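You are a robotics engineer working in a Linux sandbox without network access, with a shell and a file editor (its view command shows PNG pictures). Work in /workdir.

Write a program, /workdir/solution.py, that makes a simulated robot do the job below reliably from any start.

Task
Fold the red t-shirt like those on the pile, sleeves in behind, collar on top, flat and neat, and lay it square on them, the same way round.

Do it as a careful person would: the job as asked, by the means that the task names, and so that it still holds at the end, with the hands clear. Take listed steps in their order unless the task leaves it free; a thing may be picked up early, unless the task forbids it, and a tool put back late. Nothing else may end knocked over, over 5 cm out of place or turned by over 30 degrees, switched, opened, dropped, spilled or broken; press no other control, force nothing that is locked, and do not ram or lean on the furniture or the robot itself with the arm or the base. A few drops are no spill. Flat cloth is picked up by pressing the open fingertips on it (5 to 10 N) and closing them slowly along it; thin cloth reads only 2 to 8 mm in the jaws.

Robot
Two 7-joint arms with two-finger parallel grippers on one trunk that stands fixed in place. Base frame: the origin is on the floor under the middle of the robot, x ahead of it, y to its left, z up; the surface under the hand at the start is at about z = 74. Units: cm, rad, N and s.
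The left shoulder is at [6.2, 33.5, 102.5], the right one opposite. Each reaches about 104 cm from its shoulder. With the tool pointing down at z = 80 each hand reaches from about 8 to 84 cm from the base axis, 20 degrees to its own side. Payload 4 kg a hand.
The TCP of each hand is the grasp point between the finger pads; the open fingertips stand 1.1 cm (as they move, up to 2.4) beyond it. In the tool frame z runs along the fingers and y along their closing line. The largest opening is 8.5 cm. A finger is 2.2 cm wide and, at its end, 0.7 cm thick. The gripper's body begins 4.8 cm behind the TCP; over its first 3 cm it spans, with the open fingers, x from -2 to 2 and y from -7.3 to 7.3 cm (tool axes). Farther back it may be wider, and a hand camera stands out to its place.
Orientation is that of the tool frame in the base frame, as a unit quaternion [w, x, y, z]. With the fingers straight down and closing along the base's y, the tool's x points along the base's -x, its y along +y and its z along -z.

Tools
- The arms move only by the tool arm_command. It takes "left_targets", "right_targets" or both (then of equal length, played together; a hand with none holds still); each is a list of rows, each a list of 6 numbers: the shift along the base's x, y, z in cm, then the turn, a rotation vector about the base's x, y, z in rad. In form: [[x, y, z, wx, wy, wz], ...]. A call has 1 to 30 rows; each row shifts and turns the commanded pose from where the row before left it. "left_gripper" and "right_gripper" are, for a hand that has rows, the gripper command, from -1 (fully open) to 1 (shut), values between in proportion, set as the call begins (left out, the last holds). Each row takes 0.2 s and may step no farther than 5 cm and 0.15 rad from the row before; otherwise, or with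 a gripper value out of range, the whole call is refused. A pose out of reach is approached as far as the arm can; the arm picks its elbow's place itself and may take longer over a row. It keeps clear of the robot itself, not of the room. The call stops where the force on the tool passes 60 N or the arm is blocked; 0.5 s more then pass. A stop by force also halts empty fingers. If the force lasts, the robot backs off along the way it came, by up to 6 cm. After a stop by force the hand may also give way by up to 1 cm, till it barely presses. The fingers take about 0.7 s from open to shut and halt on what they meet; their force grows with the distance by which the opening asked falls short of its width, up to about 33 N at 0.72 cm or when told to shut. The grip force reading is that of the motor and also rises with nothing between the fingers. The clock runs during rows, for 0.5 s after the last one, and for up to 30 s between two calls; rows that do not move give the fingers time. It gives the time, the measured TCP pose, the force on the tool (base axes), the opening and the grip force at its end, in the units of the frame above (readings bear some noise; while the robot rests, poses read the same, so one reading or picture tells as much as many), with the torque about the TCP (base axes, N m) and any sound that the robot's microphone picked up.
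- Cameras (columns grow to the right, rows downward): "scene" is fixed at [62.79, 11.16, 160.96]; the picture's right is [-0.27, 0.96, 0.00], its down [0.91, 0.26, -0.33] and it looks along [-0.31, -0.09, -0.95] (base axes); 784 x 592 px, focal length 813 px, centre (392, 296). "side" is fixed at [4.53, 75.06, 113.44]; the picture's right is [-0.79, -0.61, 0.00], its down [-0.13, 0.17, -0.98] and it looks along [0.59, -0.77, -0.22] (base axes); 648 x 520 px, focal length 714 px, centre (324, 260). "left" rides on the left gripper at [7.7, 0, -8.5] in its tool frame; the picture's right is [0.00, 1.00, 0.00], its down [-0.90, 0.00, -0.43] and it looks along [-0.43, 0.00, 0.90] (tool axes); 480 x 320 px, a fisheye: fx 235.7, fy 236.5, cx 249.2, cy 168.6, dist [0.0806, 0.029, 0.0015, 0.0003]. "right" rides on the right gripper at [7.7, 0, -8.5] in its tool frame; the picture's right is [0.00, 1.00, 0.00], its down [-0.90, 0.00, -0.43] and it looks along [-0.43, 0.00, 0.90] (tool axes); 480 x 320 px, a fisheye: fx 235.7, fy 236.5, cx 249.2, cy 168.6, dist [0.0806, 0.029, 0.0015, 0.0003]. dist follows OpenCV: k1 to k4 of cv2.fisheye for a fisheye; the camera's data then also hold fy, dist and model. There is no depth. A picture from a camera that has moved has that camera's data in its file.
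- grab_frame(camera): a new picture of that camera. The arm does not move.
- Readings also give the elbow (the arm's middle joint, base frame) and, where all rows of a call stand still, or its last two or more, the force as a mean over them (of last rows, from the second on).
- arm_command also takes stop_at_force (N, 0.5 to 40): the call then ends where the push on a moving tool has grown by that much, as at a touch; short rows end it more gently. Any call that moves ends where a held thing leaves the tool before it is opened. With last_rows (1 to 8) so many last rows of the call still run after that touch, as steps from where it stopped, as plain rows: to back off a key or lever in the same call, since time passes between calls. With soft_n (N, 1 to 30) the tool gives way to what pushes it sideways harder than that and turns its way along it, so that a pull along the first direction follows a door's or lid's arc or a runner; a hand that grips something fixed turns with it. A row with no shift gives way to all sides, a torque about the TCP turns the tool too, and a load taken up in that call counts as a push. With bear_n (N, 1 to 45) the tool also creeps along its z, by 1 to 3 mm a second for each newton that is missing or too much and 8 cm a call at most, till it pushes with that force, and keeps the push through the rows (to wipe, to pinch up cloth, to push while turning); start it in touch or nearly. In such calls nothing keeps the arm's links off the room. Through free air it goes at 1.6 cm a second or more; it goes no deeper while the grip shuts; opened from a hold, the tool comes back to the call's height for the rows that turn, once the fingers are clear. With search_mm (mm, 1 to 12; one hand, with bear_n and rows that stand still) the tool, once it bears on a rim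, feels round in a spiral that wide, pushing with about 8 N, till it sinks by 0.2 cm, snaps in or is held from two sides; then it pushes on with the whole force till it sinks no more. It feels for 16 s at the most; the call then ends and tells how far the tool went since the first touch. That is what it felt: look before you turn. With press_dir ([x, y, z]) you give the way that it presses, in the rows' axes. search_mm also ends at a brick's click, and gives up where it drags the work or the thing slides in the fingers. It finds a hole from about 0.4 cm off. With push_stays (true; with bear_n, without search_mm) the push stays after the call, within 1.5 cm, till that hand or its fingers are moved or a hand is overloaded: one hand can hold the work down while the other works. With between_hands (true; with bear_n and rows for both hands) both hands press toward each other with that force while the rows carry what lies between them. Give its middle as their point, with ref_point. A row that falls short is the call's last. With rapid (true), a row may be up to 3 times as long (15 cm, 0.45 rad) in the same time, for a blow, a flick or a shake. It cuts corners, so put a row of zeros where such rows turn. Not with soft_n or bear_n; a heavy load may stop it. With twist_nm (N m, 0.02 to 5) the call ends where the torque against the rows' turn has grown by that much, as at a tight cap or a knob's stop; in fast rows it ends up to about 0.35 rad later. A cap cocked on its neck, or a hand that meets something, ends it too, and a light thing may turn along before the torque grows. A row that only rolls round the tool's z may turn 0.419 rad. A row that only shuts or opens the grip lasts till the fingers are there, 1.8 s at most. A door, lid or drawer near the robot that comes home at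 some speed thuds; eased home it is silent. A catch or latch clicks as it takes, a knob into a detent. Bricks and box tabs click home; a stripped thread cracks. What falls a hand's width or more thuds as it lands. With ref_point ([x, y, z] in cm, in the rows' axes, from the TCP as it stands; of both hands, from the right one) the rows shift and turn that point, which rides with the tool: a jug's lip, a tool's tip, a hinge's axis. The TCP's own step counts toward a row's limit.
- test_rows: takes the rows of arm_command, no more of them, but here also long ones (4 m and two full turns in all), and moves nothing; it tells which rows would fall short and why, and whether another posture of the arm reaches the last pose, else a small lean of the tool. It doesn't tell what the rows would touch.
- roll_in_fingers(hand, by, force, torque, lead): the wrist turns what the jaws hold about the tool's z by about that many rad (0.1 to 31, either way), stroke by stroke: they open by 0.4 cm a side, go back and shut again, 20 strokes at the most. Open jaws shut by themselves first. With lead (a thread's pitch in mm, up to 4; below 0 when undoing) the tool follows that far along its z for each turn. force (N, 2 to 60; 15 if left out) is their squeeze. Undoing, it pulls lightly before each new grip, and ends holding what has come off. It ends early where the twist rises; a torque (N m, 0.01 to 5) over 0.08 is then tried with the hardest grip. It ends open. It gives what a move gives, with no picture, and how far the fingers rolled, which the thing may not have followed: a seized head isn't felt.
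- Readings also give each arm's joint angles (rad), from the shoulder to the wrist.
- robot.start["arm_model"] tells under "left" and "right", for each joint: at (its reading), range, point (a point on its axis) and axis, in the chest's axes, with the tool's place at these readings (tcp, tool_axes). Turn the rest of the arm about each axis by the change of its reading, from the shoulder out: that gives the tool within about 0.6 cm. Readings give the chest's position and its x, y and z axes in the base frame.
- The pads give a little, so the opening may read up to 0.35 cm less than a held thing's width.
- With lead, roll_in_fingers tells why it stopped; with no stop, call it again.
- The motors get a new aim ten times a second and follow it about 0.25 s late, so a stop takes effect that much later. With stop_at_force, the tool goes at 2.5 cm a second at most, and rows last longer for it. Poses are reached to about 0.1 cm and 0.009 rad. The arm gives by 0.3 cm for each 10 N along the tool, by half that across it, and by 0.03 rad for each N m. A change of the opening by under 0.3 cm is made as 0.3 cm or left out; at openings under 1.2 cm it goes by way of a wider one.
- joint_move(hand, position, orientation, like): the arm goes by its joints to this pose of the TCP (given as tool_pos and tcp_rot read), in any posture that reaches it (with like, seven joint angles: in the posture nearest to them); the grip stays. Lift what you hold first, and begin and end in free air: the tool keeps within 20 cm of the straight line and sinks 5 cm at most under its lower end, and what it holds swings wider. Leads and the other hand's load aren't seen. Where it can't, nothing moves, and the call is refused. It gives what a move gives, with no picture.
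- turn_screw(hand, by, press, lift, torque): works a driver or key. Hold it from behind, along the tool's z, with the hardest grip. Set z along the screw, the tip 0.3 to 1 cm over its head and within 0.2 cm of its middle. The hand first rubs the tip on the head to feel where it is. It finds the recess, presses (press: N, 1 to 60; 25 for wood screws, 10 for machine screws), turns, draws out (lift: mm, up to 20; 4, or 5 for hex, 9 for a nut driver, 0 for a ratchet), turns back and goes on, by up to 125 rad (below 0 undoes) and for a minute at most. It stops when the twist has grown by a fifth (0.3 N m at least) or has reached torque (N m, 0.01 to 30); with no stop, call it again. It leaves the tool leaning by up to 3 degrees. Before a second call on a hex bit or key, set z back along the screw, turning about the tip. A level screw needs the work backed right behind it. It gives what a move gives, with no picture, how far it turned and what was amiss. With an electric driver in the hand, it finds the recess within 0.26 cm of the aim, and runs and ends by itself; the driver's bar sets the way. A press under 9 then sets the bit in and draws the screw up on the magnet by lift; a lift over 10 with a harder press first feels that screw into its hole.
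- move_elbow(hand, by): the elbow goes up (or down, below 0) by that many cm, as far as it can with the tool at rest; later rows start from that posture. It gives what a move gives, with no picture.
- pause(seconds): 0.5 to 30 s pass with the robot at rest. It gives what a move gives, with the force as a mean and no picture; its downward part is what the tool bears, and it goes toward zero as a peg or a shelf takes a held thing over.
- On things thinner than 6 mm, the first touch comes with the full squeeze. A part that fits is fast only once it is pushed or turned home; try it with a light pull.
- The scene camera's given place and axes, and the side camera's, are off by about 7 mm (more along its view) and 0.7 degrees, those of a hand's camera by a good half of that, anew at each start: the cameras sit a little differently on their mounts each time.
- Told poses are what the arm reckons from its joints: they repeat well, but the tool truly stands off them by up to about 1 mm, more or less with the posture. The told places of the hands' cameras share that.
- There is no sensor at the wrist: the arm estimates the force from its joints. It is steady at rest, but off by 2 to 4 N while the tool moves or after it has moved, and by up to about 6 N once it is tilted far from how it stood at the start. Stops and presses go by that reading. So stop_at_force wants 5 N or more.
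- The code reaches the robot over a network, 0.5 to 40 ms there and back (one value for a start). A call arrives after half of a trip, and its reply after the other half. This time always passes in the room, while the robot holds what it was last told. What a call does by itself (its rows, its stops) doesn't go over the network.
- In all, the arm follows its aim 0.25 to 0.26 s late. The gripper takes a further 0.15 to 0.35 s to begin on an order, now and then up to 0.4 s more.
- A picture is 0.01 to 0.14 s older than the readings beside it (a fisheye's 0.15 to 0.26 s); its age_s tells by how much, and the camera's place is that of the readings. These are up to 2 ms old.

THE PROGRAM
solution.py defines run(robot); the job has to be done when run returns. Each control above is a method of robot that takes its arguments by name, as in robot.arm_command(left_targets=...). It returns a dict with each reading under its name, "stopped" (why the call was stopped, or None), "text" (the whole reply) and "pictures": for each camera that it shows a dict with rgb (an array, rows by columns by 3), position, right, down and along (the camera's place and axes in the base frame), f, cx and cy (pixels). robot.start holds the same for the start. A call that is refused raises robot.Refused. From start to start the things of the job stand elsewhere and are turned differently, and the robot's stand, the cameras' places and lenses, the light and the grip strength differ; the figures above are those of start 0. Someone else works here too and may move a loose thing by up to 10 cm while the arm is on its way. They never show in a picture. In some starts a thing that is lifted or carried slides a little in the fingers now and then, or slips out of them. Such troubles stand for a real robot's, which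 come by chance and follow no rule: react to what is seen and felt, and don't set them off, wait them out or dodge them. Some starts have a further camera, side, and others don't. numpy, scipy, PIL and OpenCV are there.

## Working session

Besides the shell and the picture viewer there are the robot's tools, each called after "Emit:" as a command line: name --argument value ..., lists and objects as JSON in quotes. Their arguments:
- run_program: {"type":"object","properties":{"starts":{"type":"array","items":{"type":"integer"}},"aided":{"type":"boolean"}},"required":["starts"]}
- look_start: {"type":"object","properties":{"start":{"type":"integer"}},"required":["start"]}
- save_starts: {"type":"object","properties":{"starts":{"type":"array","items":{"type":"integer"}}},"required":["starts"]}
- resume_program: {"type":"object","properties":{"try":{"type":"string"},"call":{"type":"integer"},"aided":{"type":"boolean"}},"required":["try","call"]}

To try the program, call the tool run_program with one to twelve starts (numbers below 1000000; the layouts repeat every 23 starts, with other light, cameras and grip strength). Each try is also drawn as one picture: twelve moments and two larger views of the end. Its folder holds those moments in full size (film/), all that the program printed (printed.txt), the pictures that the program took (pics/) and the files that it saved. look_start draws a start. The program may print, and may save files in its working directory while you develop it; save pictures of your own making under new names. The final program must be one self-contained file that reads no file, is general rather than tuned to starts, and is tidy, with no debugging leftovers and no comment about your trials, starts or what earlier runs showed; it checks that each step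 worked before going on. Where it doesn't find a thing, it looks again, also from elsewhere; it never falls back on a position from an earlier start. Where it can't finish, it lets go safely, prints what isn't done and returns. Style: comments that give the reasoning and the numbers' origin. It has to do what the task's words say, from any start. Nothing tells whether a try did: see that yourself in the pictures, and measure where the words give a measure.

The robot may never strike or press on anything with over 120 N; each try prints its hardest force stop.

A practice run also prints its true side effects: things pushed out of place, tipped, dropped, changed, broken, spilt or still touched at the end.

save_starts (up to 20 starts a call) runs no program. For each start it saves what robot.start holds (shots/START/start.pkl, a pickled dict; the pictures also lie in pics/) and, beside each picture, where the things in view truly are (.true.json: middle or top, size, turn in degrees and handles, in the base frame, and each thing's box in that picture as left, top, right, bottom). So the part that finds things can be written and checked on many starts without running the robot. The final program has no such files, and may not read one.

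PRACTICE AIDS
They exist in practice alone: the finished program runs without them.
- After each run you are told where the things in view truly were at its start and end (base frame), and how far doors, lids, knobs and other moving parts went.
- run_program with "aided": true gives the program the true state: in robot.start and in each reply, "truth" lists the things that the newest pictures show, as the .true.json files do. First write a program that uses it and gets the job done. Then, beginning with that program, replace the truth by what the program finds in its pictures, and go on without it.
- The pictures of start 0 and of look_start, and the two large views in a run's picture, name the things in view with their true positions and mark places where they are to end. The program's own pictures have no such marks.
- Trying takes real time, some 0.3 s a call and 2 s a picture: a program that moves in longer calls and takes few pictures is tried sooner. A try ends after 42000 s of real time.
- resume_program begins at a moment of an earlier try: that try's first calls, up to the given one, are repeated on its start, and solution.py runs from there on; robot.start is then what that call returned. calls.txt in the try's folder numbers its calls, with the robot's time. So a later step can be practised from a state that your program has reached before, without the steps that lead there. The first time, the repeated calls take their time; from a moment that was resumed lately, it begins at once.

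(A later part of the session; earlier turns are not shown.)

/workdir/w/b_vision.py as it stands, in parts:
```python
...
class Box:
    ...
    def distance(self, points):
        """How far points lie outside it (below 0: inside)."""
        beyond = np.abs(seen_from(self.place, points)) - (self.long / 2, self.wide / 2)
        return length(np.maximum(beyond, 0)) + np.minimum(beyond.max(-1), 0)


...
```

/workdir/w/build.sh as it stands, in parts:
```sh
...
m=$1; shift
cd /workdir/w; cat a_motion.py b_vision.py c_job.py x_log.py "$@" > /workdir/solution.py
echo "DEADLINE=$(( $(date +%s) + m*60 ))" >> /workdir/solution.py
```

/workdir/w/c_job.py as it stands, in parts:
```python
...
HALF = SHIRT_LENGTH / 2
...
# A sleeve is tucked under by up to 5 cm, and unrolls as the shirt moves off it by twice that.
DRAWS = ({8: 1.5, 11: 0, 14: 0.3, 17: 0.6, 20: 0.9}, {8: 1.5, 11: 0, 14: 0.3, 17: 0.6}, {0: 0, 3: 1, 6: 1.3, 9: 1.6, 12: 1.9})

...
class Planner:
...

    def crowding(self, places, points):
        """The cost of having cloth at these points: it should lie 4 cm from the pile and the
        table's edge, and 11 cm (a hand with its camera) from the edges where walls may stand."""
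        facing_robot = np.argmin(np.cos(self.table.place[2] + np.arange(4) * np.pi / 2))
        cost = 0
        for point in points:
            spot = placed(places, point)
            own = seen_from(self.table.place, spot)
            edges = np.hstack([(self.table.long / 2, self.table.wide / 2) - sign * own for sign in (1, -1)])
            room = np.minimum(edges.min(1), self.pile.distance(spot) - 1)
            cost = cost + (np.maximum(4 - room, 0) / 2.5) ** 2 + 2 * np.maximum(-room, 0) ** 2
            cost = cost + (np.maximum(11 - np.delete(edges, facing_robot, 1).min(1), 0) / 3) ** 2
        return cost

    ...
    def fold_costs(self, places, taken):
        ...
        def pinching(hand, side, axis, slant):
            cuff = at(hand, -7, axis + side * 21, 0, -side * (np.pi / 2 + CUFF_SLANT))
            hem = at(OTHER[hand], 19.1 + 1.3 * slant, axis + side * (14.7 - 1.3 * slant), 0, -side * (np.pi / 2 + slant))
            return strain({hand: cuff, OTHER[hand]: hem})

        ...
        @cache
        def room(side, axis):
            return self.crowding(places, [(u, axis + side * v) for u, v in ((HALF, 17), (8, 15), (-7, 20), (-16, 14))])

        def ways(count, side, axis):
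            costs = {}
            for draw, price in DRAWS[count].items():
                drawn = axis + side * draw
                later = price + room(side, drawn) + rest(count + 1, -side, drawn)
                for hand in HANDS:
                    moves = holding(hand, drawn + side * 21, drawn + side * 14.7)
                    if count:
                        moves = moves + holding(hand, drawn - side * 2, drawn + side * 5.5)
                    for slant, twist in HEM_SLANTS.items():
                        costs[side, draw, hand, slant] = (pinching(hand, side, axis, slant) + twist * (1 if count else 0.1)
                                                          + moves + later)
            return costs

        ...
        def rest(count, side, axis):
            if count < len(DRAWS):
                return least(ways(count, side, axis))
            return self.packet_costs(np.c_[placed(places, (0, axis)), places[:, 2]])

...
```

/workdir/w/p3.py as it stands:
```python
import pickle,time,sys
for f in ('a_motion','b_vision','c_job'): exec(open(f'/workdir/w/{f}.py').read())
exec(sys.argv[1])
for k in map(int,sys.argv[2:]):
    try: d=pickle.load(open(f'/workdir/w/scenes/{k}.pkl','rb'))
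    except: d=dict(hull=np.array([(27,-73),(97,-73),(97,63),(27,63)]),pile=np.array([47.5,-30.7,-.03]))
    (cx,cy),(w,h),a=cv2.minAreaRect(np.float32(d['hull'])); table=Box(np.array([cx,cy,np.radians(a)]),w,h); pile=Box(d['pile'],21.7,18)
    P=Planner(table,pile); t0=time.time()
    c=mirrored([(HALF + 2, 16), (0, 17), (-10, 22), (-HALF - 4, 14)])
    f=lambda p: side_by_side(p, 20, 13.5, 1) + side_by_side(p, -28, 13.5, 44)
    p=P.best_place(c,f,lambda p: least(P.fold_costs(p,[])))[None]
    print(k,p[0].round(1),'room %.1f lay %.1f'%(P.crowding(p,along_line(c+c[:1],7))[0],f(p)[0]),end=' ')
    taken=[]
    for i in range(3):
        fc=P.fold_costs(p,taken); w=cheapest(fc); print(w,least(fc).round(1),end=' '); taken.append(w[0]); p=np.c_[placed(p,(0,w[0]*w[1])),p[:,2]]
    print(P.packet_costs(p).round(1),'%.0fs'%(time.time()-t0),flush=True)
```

View /workdir/w/s.png

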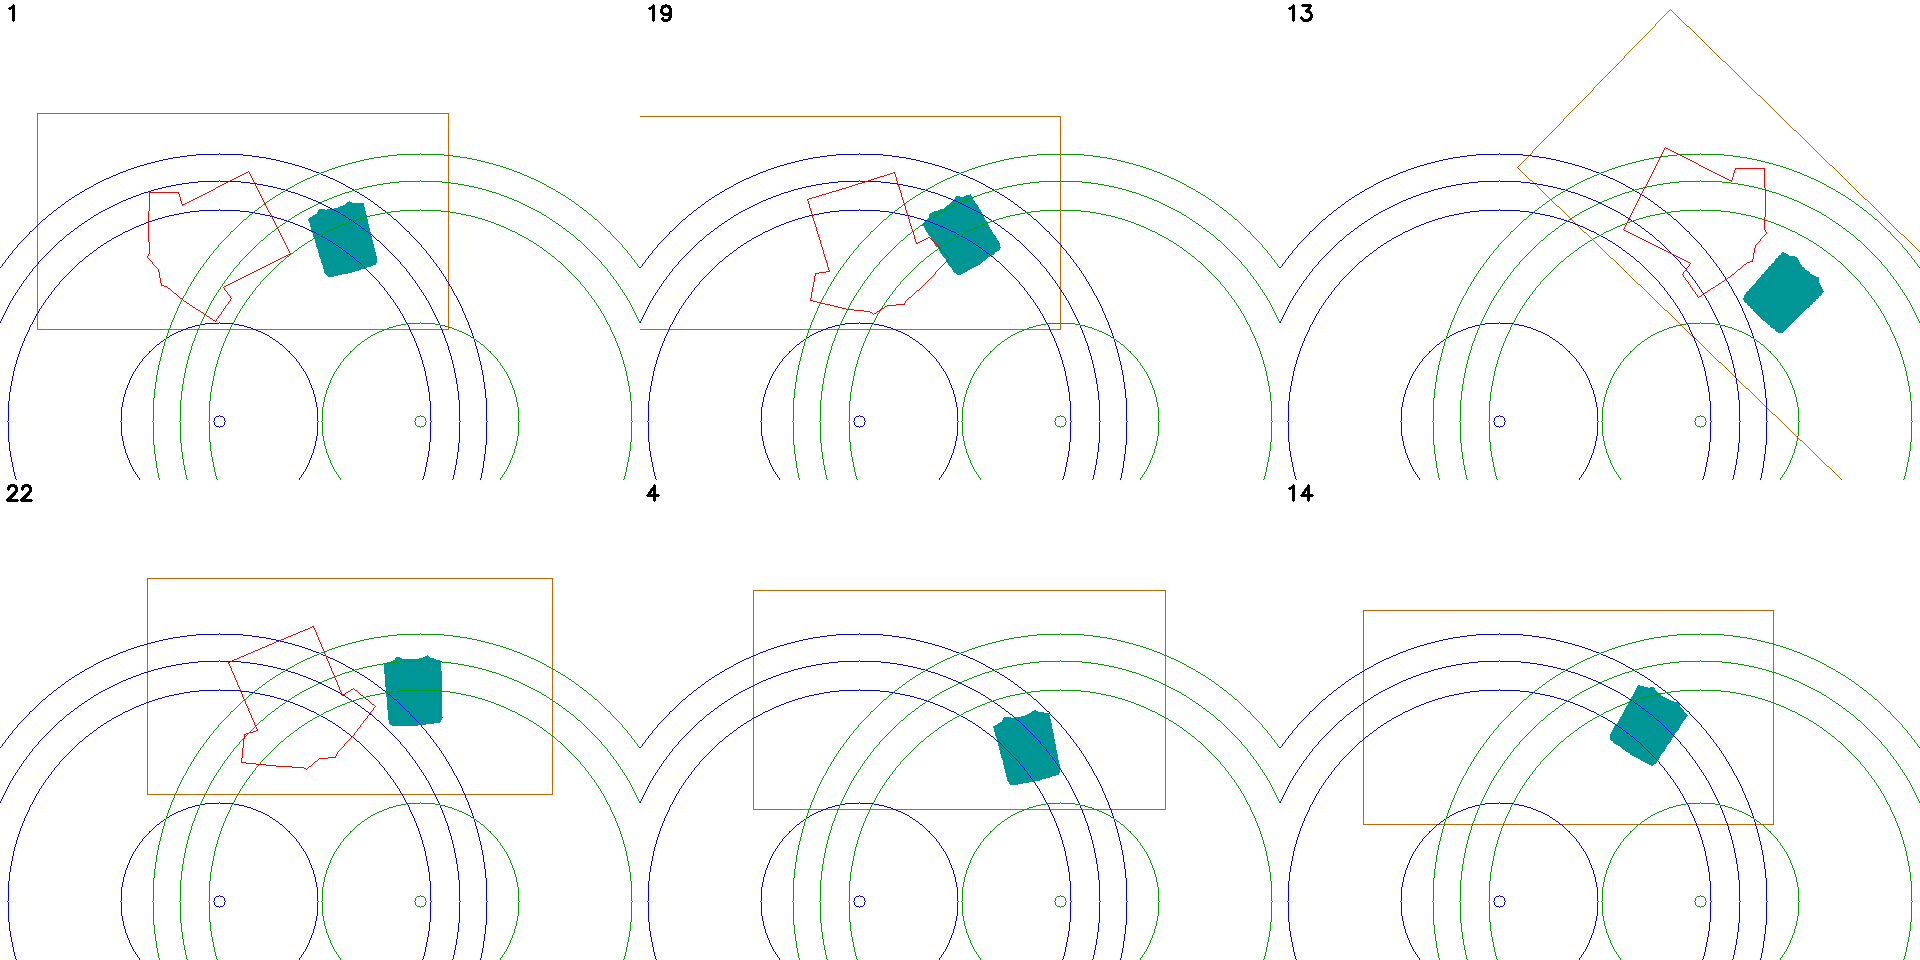

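```bash
cd /workdir/w; python3 - <<'E'
s=open('c_job.py').read()
s=s.replace('''DRAWS = ({8: 1.5, 11: 0, 14: 0.3, 17: 0.6, 20: 0.9}, {8: 1.5, 11: 0, 14: 0.3, 17: 0.6}, {0: 0, 3: 1, 6: 1.3, 9: 1.6, 12: 1.9})''',
'''DRAWS = ({0: 20, 8: 1.5, 11: 0, 14: 0.3, 17: 0.6, 20: 0.9},
         {0: 20, 8: 1.5, 11: 0, 14: 0.3, 17: 0.6, 20: 0.9},
         {0: 0, 3: 1, 6: 1.3, 9: 1.6, 12: 1.9})''')
s=s.replace('''    def crowding(self, places, points):''','''    def crowding(self, places, points, overhang=0):''')
s=s.replace('''            room = np.minimum(edges.min(1), self.pile.distance(spot) - 1)
''','''            edges[:, facing_robot] += overhang
            room = np.minimum(edges.min(1), self.pile.distance(spot) - 1)
''')
s=s.replace('''        def room(side, axis):
            return self.crowding(places, [(u, axis + side * v) for u, v in ((HALF, 17), (8, 15), (-7, 20), (-16, 14))])
''','''        def room(side, axis, overhang):
            return self.crowding(places, [(u, axis + side * v) for u, v in ((HALF, 17), (8, 15), (-7, 20), (-16, 14))], overhang)
''')
s=s.replace('''                later = price + room(side, drawn) + rest(count + 1, -side, drawn)
''','''                later = price + room(side, drawn, 0 if count else 7) + rest(count + 1, -side, drawn)
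''')
s=s.replace('''                        costs[side, draw, hand, slant] = (pinching(hand, side, axis, slant) + twist * (1 if count else 0.1)
                                                          + moves + later)
''','''                        now = pinching(hand, side, axis, slant) + twist * (1 if count else 0.1) + moves
                        costs[side, draw, hand, slant] = later + (now if count or draw else 0)
''')
open('c_job.py','w').write(s)
E
time python3 p3.py "" 1 19 13 22 4 14 2>&1;  python3 p3.py "HEM_SLANTS[1.15]=14" 1 19 13 22
```

```text
1 [64. 36. -1.] room 0.9 lay 4.1 (-1, 14, 'left', 0.4) [19.2] (1, 11, 'left', 0.8) [15.4] (-1, 0, 'left', 0) [4.2] [4.2] 8s
19 [64. 42. -1.] room 0.9 lay 7.8 (-1, 14, 'left', 0.8) [45.4] (1, 8, 'left', 0.8) [39.6] (-1, 0, 'left', 0) [23.1] [21.] 6s
13 [ 68. -30.   1.] room 5.4 lay 2.0 (1, 11, 'right', 0.4) [40.8] (-1, 8, 'right', 0.8) [32.] (1, 0, 'right', 0) [8.9] [5.] 4s
22 [70.   6.   0.7] room 2.6 lay 2.0 (1, 17, 'right', 0) [8.7] (-1, 11, 'right', 0) [8.] (1, 0, 'right', 0) [7.8] [7.7] 11s
4 [66. 26. -1.] room 0.0 lay 1.0 (-1, 14, 'left', 0) [10.9] (1, 11, 'left', 0.8) [10.6] (-1, 0, 'left', 0) [2.5] [2.5] 12s
14 [60.  28.  -0.9] room 0.9 lay 0.5 (-1, 14, 'left', 0) [9.1] (1, 14, 'left', 0.8) [8.6] (-1, 0, 'left', 0) [0.7] [0.2] 10s
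1 [64. 36. -1.] room 0.9 lay 4.1 (-1, 14, 'left', 0.4) [19.2] (1, 11, 'left', 0.8) [15.4] (-1, 0, 'left', 0) [4.2] [4.2] 7s
19 [64. 42. -1.] room 0.9 lay 7.8 (-1, 14, 'left', 0.8) [45.4] (1, 8, 'left', 0.8) [39.6] (-1, 0, 'left', 0) [23.1] [21.] 4s
13 [ 70.  -28.    0.9] room 0.5 lay 1.0 (1, 11, 'right', 0.4) [37.8] (-1, 8, 'right', 1.15) [33.5] (1, 0, 'right', 0) [7.2] [5.] 6s
22 [70.   6.   0.7] room 2.6 lay 2.0 (1, 17, 'right', 0) [8.7] (-1, 11, 'right', 0) [8.] (1, 0, 'right', 0) [7.8] [7.7] 12s
real	0m50.372s
user	0m49.935s
sys	0m0.600s
```

```bash
cd /workdir/runs; ls; ls 017* | head -20; for d in 017*/*/; do echo $d; awk '/^## lay_on_pile/{f=1} f&&/^(   got|pinch|MISHAP|   = result)/' $d/log.txt | cut -c1-170; grep '= packet' $d/log.txt | cut -c1-200; done 2>&1 | head -80
```

```text
003_start0
004_start0
004_start21
004_start5
004_start6
005_start0
005_start21
005_start5
005_start6
006_start10
006_start11
006_start15
006_start16
006_start18
006_start2
006_start3
006_start5
006_start6
006_start7
006_start8
006_start9
008_start0
008_start1
008_start10
008_start11
008_start2
008_start3
008_start4
008_start5
008_start6
008_start7
008_start8
008_start9
009_start12
009_start13
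009_start14
009_start15
009_start16
009_start17
009_start18
009_start19
009_start20
009_start21
009_start22
010_start10
010_start15
010_start16
010_start17
010_start18
010_start20
010_start21
010_start3
010_start6
010_start7
010_start8
010_start9
011_start0
011_start1
011_start13
011_start14
011_start15
011_start18
011_start19
011_start2
011_start22
011_start3
011_start6
011_start9
012_start10
012_start15
012_start16
012_start17
012_start18
012_start20
012_start21
012_start3
012_start6
012_start7
012_start8
012_start9
013_start16
014_start16
015_start0
015_start1
015_start11
015_start12
015_start13
015_start14
015_start19
015_start2
015_start22
015_start3
015_start4
015_start5
017_start23
017_start24
017_start25
017_start26
017_start27
017_start33
017_start34
017_start35
017_start36
017_start39
017_start42
017_start45
017_start23:
calls.txt
d01_survey.png
d02_pile.png
d03_shirt_survey.png
d04_pinch_draw_out.png
d05_pinch_draw_out.png
d06_shirt_lay_by_corners.png
d07_pinch_lay_by_corners.png
d08_shirt_lay_by_corners.png
d09_pinch_lay_by_hem.png
d10_shirt_lay_by_hem.png
d11_shirt_lay_by_hem.png
d12_pinch_spread_sleeves.png
d13_led_spread_sleeves_scene.jpg
d14_led_spread_sleeves_side.jpg
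d15_shirt_spread_sleeves.png
d16_spread_sleeves_scene.jpg
d17_spread_sleeves_side.jpg
d18_pinch_fold_side.png
017_start23/film/
awk: fatal: cannot open file `017_start23/film//log.txt' for reading: No such file or directory
grep: 017_start23/film//log.txt: No such file or directory
017_start23/pics/
awk: fatal: cannot open file `017_start23/pics//log.txt' for reading: No such file or directory
grep: 017_start23/pics//log.txt: No such file or directory
017_start24/film/
awk: fatal: cannot open file `017_start24/film//log.txt' for reading: No such file or directory
grep: 017_start24/film//log.txt: No such file or directory
017_start24/pics/
awk: fatal: cannot open file `017_start24/pics//log.txt' for reading: No such file or directory
grep: 017_start24/pics//log.txt: No such file or directory
017_start25/film/
awk: fatal: cannot open file `017_start25/film//log.txt' for reading: No such file or directory
grep: 017_start25/film//log.txt: No such file or directory
017_start25/pics/
awk: fatal: cannot open file `017_start25/pics//log.txt' for reading: No such file or directory
grep: 017_start25/pics//log.txt: No such file or directory
017_start26/film/
awk: fatal: cannot open file `017_start26/film//log.txt' for reading: No such file or directory
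grep: 017_start26/film//log.txt: No such file or directory
017_start26/pics/
awk: fatal: cannot open file `017_start26/pics//log.txt' for reading: No such file or directory
grep: 017_start26/pics//log.txt: No such file or directory
017_start27/film/
awk: fatal: cannot open file `017_start27/film//log.txt' for reading: No such file or directory
grep: 017_start27/film//log.txt: No such file or directory
017_start27/pics/
awk: fatal: cannot open file `017_start27/pics//log.txt' for reading: No such file or directory
grep: 017_start27/pics//log.txt: No such file or directory
017_start33/film/
awk: fatal: cannot open file `017_start33/film//log.txt' for reading: No such file or directory
grep: 017_start33/film//log.txt: No such file or directory
017_start33/pics/
awk: fatal: cannot open file `017_start33/pics//log.txt' for reading: No such file or directory
grep: 017_start33/pics//log.txt: No such file or directory
017_start34/film/
awk: fatal: cannot open file `017_start34/film//log.txt' for reading: No such file or directory
grep: 017_start34/film//log.txt: No such file or directory
017_start34/pics/
awk: fatal: cannot open file `017_start34/pics//log.txt' for reading: No such file or directory
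grep: 017_start34/pics//log.txt: No such file or directory
017_start35/film/
awk: fatal: cannot open file `017_start35/film//log.txt' for reading: No such file or directory
grep: 017_start35/film//log.txt: No such file or directory
017_start35/pics/
awk: fatal: cannot open file `017_start35/pics//log.txt' for reading: No such file or directory
grep: 017_start35/pics//log.txt: No such file or directory
017_start36/film/
awk: fatal: cannot open file `017_start36/film//log.txt' for reading: No such file or directory
grep: 017_start36/film//log.txt: No such file or directory
017_start36/pics/
awk: fatal: cannot open file `017_start36/pics//log.txt' for reading: No such file or directory
grep: 017_start36/pics//log.txt: No such file or directory
017_start39/film/
awk: fatal: cannot open file `017_start39/film//log.txt' for reading: No such file or directory
grep: 017_start39/film//log.txt: No such file or directory
017_start39/pics/
awk: fatal: cannot open file `017_start39/pics//log.txt' for reading: No such file or directory
grep: 017_start39/pics//log.txt: No such file or directory
017_start42/film/
awk: fatal: cannot open file `017_start42/film//log.txt' for reading: No such file or directory
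grep: 017_start42/film//log.txt: No such file or directory
017_start42/pics/
awk: fatal: cannot open file `017_start42/pics//log.txt' for reading: No such file or directory
grep: 017_start42/pics//log.txt: No such file or directory
017_start45/film/
awk: fatal: cannot open file `017_start45/film//log.txt' for reading: No such file or directory
grep: 017_start45/film//log.txt: No such file or directory
017_start45/pics/
awk: fatal: cannot open file `017_start45/pics//log.txt' for reading: No such file or directory
grep: 017_start45/pics//log.txt: No such file or directory
```

```bash
cd /workdir/runs; for d in 017_*; do echo -n "$d "; awk '/^## lay_on_pile/{f=1} f&&/^(   got|MISHAP)/' $d/log.txt | cut -c1-100; done; awk '/^## fold_in_half/{f=1} /^## lay_on/{f=0} f' 017_start39/log.txt | cut -c1-260 | head -14; cat 017_start39/printed.txt | head; tail -2 017_start39/log.txt | cut -c1-1500; grep '^{' 017_start39/log.txt | cut -c1-1800
```

```text
017_start23    got (0.4, 41.6, 0.41) (0.4, 41.2, 0.28)
017_start24    got (0.37, 4.7, 0.59) (0.56, 23.8, 0.28)
017_start25 017_start26    got (0.33, 35.8, 0.28) (0.39, 36.0, 0.56)
017_start27 017_start33    got (0.72, 22.1, 0.28) (0.35, 22.7, 0.54)
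017_start34    got (0.4, 31.2, 0.28) (0.55, 30.9, 0.63)
017_start35 017_start36    got (0.64, 29.2, 0.28) (0.67, 11.3, 0.59)
017_start39    got (0.68, 19.2, 0.28) (0.65, 23.0, 0.43)
017_start42    got (0.29, 31.7, 0.44) (0.48, 31.7, 0.28)
017_start45    got (0.36, 43.1, 0.72) (0.44, 42.8, 0.28)
## fold_in_half t 215.3 real 4556
pinch left [32.63, 5.28] 6.73 right [38.98, -7.2] 6.73
  t=218.8 dt=3.5 rows=9 real=9  L [32.38,5.04,86.78] F[0.2,-1.3,0.2] w=3.04 g=0.1 J[0.1,0.5,-1.0,2.2,0.9,0.7,-0.6] R [38.89,-7.37,86.84] F[3.0,-0.9,-0.1] w=3.33 g=0.1 J[0.7,0.4,0.3,2.0,-0.5,0.7,-1.2]
  t=221.0 dt=2.2 rows=4 real=42  L [32.38,5.01,76.83] F[2.2,0.9,3.5] w=3.08 g=1.1 J[0.4,0.7,-0.6,2.3,1.5,0.4,-1.2] R [38.82,-7.32,76.78] F[0.6,-0.7,0.4] w=3.33 g=0.2 J[0.6,0.7,0.1,2.1,-0.7,0.4,-1.0]
  t=222.3 dt=1.3 rows=1 real=47  L [32.44,5.01,76.96] F[1.2,-0.6,7.1] w=0.0 g=19.0 J[0.4,0.7,-0.6,2.3,1.5,0.4,-1.2] R [38.92,-7.25,76.85] F[1.1,-0.5,1.3] w=0.36 g=23.1 J[0.6,0.7,0.1,2.1,-0.7,0.4,-1.0]
  t=223.6 dt=1.3 rows=1 real=37  L [32.36,4.99,79.25] F[-0.9,-1.4,1.9] w=4.01 g=0.0 J[0.4,0.6,-0.7,2.2,1.3,0.5,-1.0]
  t=224.7 dt=1.1 rows=3 real=40  L [32.4,5.01,76.71] F[-0.1,1.2,5.3] w=4.01 g=0.2 J[0.4,0.7,-0.6,2.3,1.5,0.4,-1.2]
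  t=230.2 dt=5.5 rows=1 real=233  L [32.54,4.99,76.91] F[0.3,-0.3,9.1] w=0.65 g=8.6 J[0.4,0.7,-0.6,2.3,1.5,0.4,-1.2]
   got (0.65, 8.6, 0.23) (0.36, 22.8, 0.22)
  t=233.7 dt=3.5 rows=14 real=136  L [72.06,24.08,79.19] F[-1.3,-1.4,3.1] w=0.4 g=3.1 J[-0.3,1.2,-1.0,1.0,0.9,1.2,0.6] R [76.98,10.9,79.2] F[0.2,-2.3,0.6] w=0.36 g=22.9 J[0.5,1.2,0.2,0.7,-0.6,0.8,-1.3]
  t=235.0 dt=1.3 rows=1 real=36  L [72.0,24.13,79.18] F[-0.6,-1.5,1.3] w=3.0 g=0.0 J[-0.3,1.2,-1.0,1.0,0.9,1.2,0.6] R [76.94,10.93,79.21] F[-0.3,-1.4,-1.0] w=3.04 g=0.2 J[0.5,1.2,0.2,0.7,-0.6,0.8,-1.3]
  t=236.5 dt=1.5 rows=5 real=42  L [73.77,24.99,90.13] F[0.8,-1.6,1.6] w=3.0 g=0.1 J[-0.3,1.1,-1.1,0.8,0.8,1.4,0.7] R [78.54,11.62,90.04] F[1.9,-1.6,-2.5] w=3.04 g=0.0 J[0.5,1.1,0.3,0.7,-0.6,0.8,-1.3]
  t=241.0 dt=4.5 rows=19 real=15  L [40.15,45.15,98.55] F[-0.1,-0.8,0.7] w=3.0 g=0.0 J[-1.2,0.4,-1.1,1.8,0.4,1.2,-0.1] R [48.18,-66.13,105.49] F[0.4,-2.3,-1.1] w=3.04 g=0.2 J[-0.8,0.6,-0.1,1.1,-0.1,1.5,1.7]
  t=243.0 dt=2.0 rows=3 real=6  L [40.16,45.15,98.65] F[-0.9,-0.6,-0.2] w=3.0 g=0.2 J[-1.2,0.4,-1.1,1.8,0.4,1.2,-0.1] R [51.43,-61.81,105.47] F[1.2,-1.0,-0.9] w=3.04 g=0.0 J[-0.7,0.6,-0.1,1.1,-0.2,1.5,1.6]
Done: the red shirt lies folded on the pile.
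  t=290.7 dt=3.1 rows=13 real=6  L [40.22,45.11,98.63] F[-1.0,-0.8,2.2] w=3.72 g=0.0 J[-1.2,0.5,-1.3,1.8,0.5,1.2,-0.2] R [40.25,-45.41,98.49] F[-0.3,-1.6,0.4] w=3.69 g=0.2 J[-0.2,0.2,0.2,1.8,-0.1,1.1,0.4]
END real 5983
{"red": {"name": "red t-shirt", "centre": [54.3, -59.1, 79.4], "corners": [[40.8, -56.0, 79.4], [50.3, -72.1, 79.4], [68.6, -61.5, 78.1], [60.6, -46.9, 79.0]], "top_z": 82.1, "own_corners": [[57.4, -51.4, 79.3], [61.2, -59.3, 79.0], [55.6, -52.3, 79.1], [56.0, -61.2, 79.0]], "lies_open": 0.3, "neck": [64.6, -52.6, 78.3]}, "teal": {"name": "folded teal t-shirt", "centre": [54.8, -57.4, 77.1], "size": [18.9, 22.9, 2.1], "yaw": -62.0, "tilt": 0, "foot_top_z": [76.1, 78.2]}, "grey": {"name": "folded grey t-shirt", "centre": [55.4, -57.0, 75.0], "size": [18.9, 22.9, 2.1], "yaw": -64.0, "tilt": 0, "foot_top_z": [73.8, 76.2]}}
```

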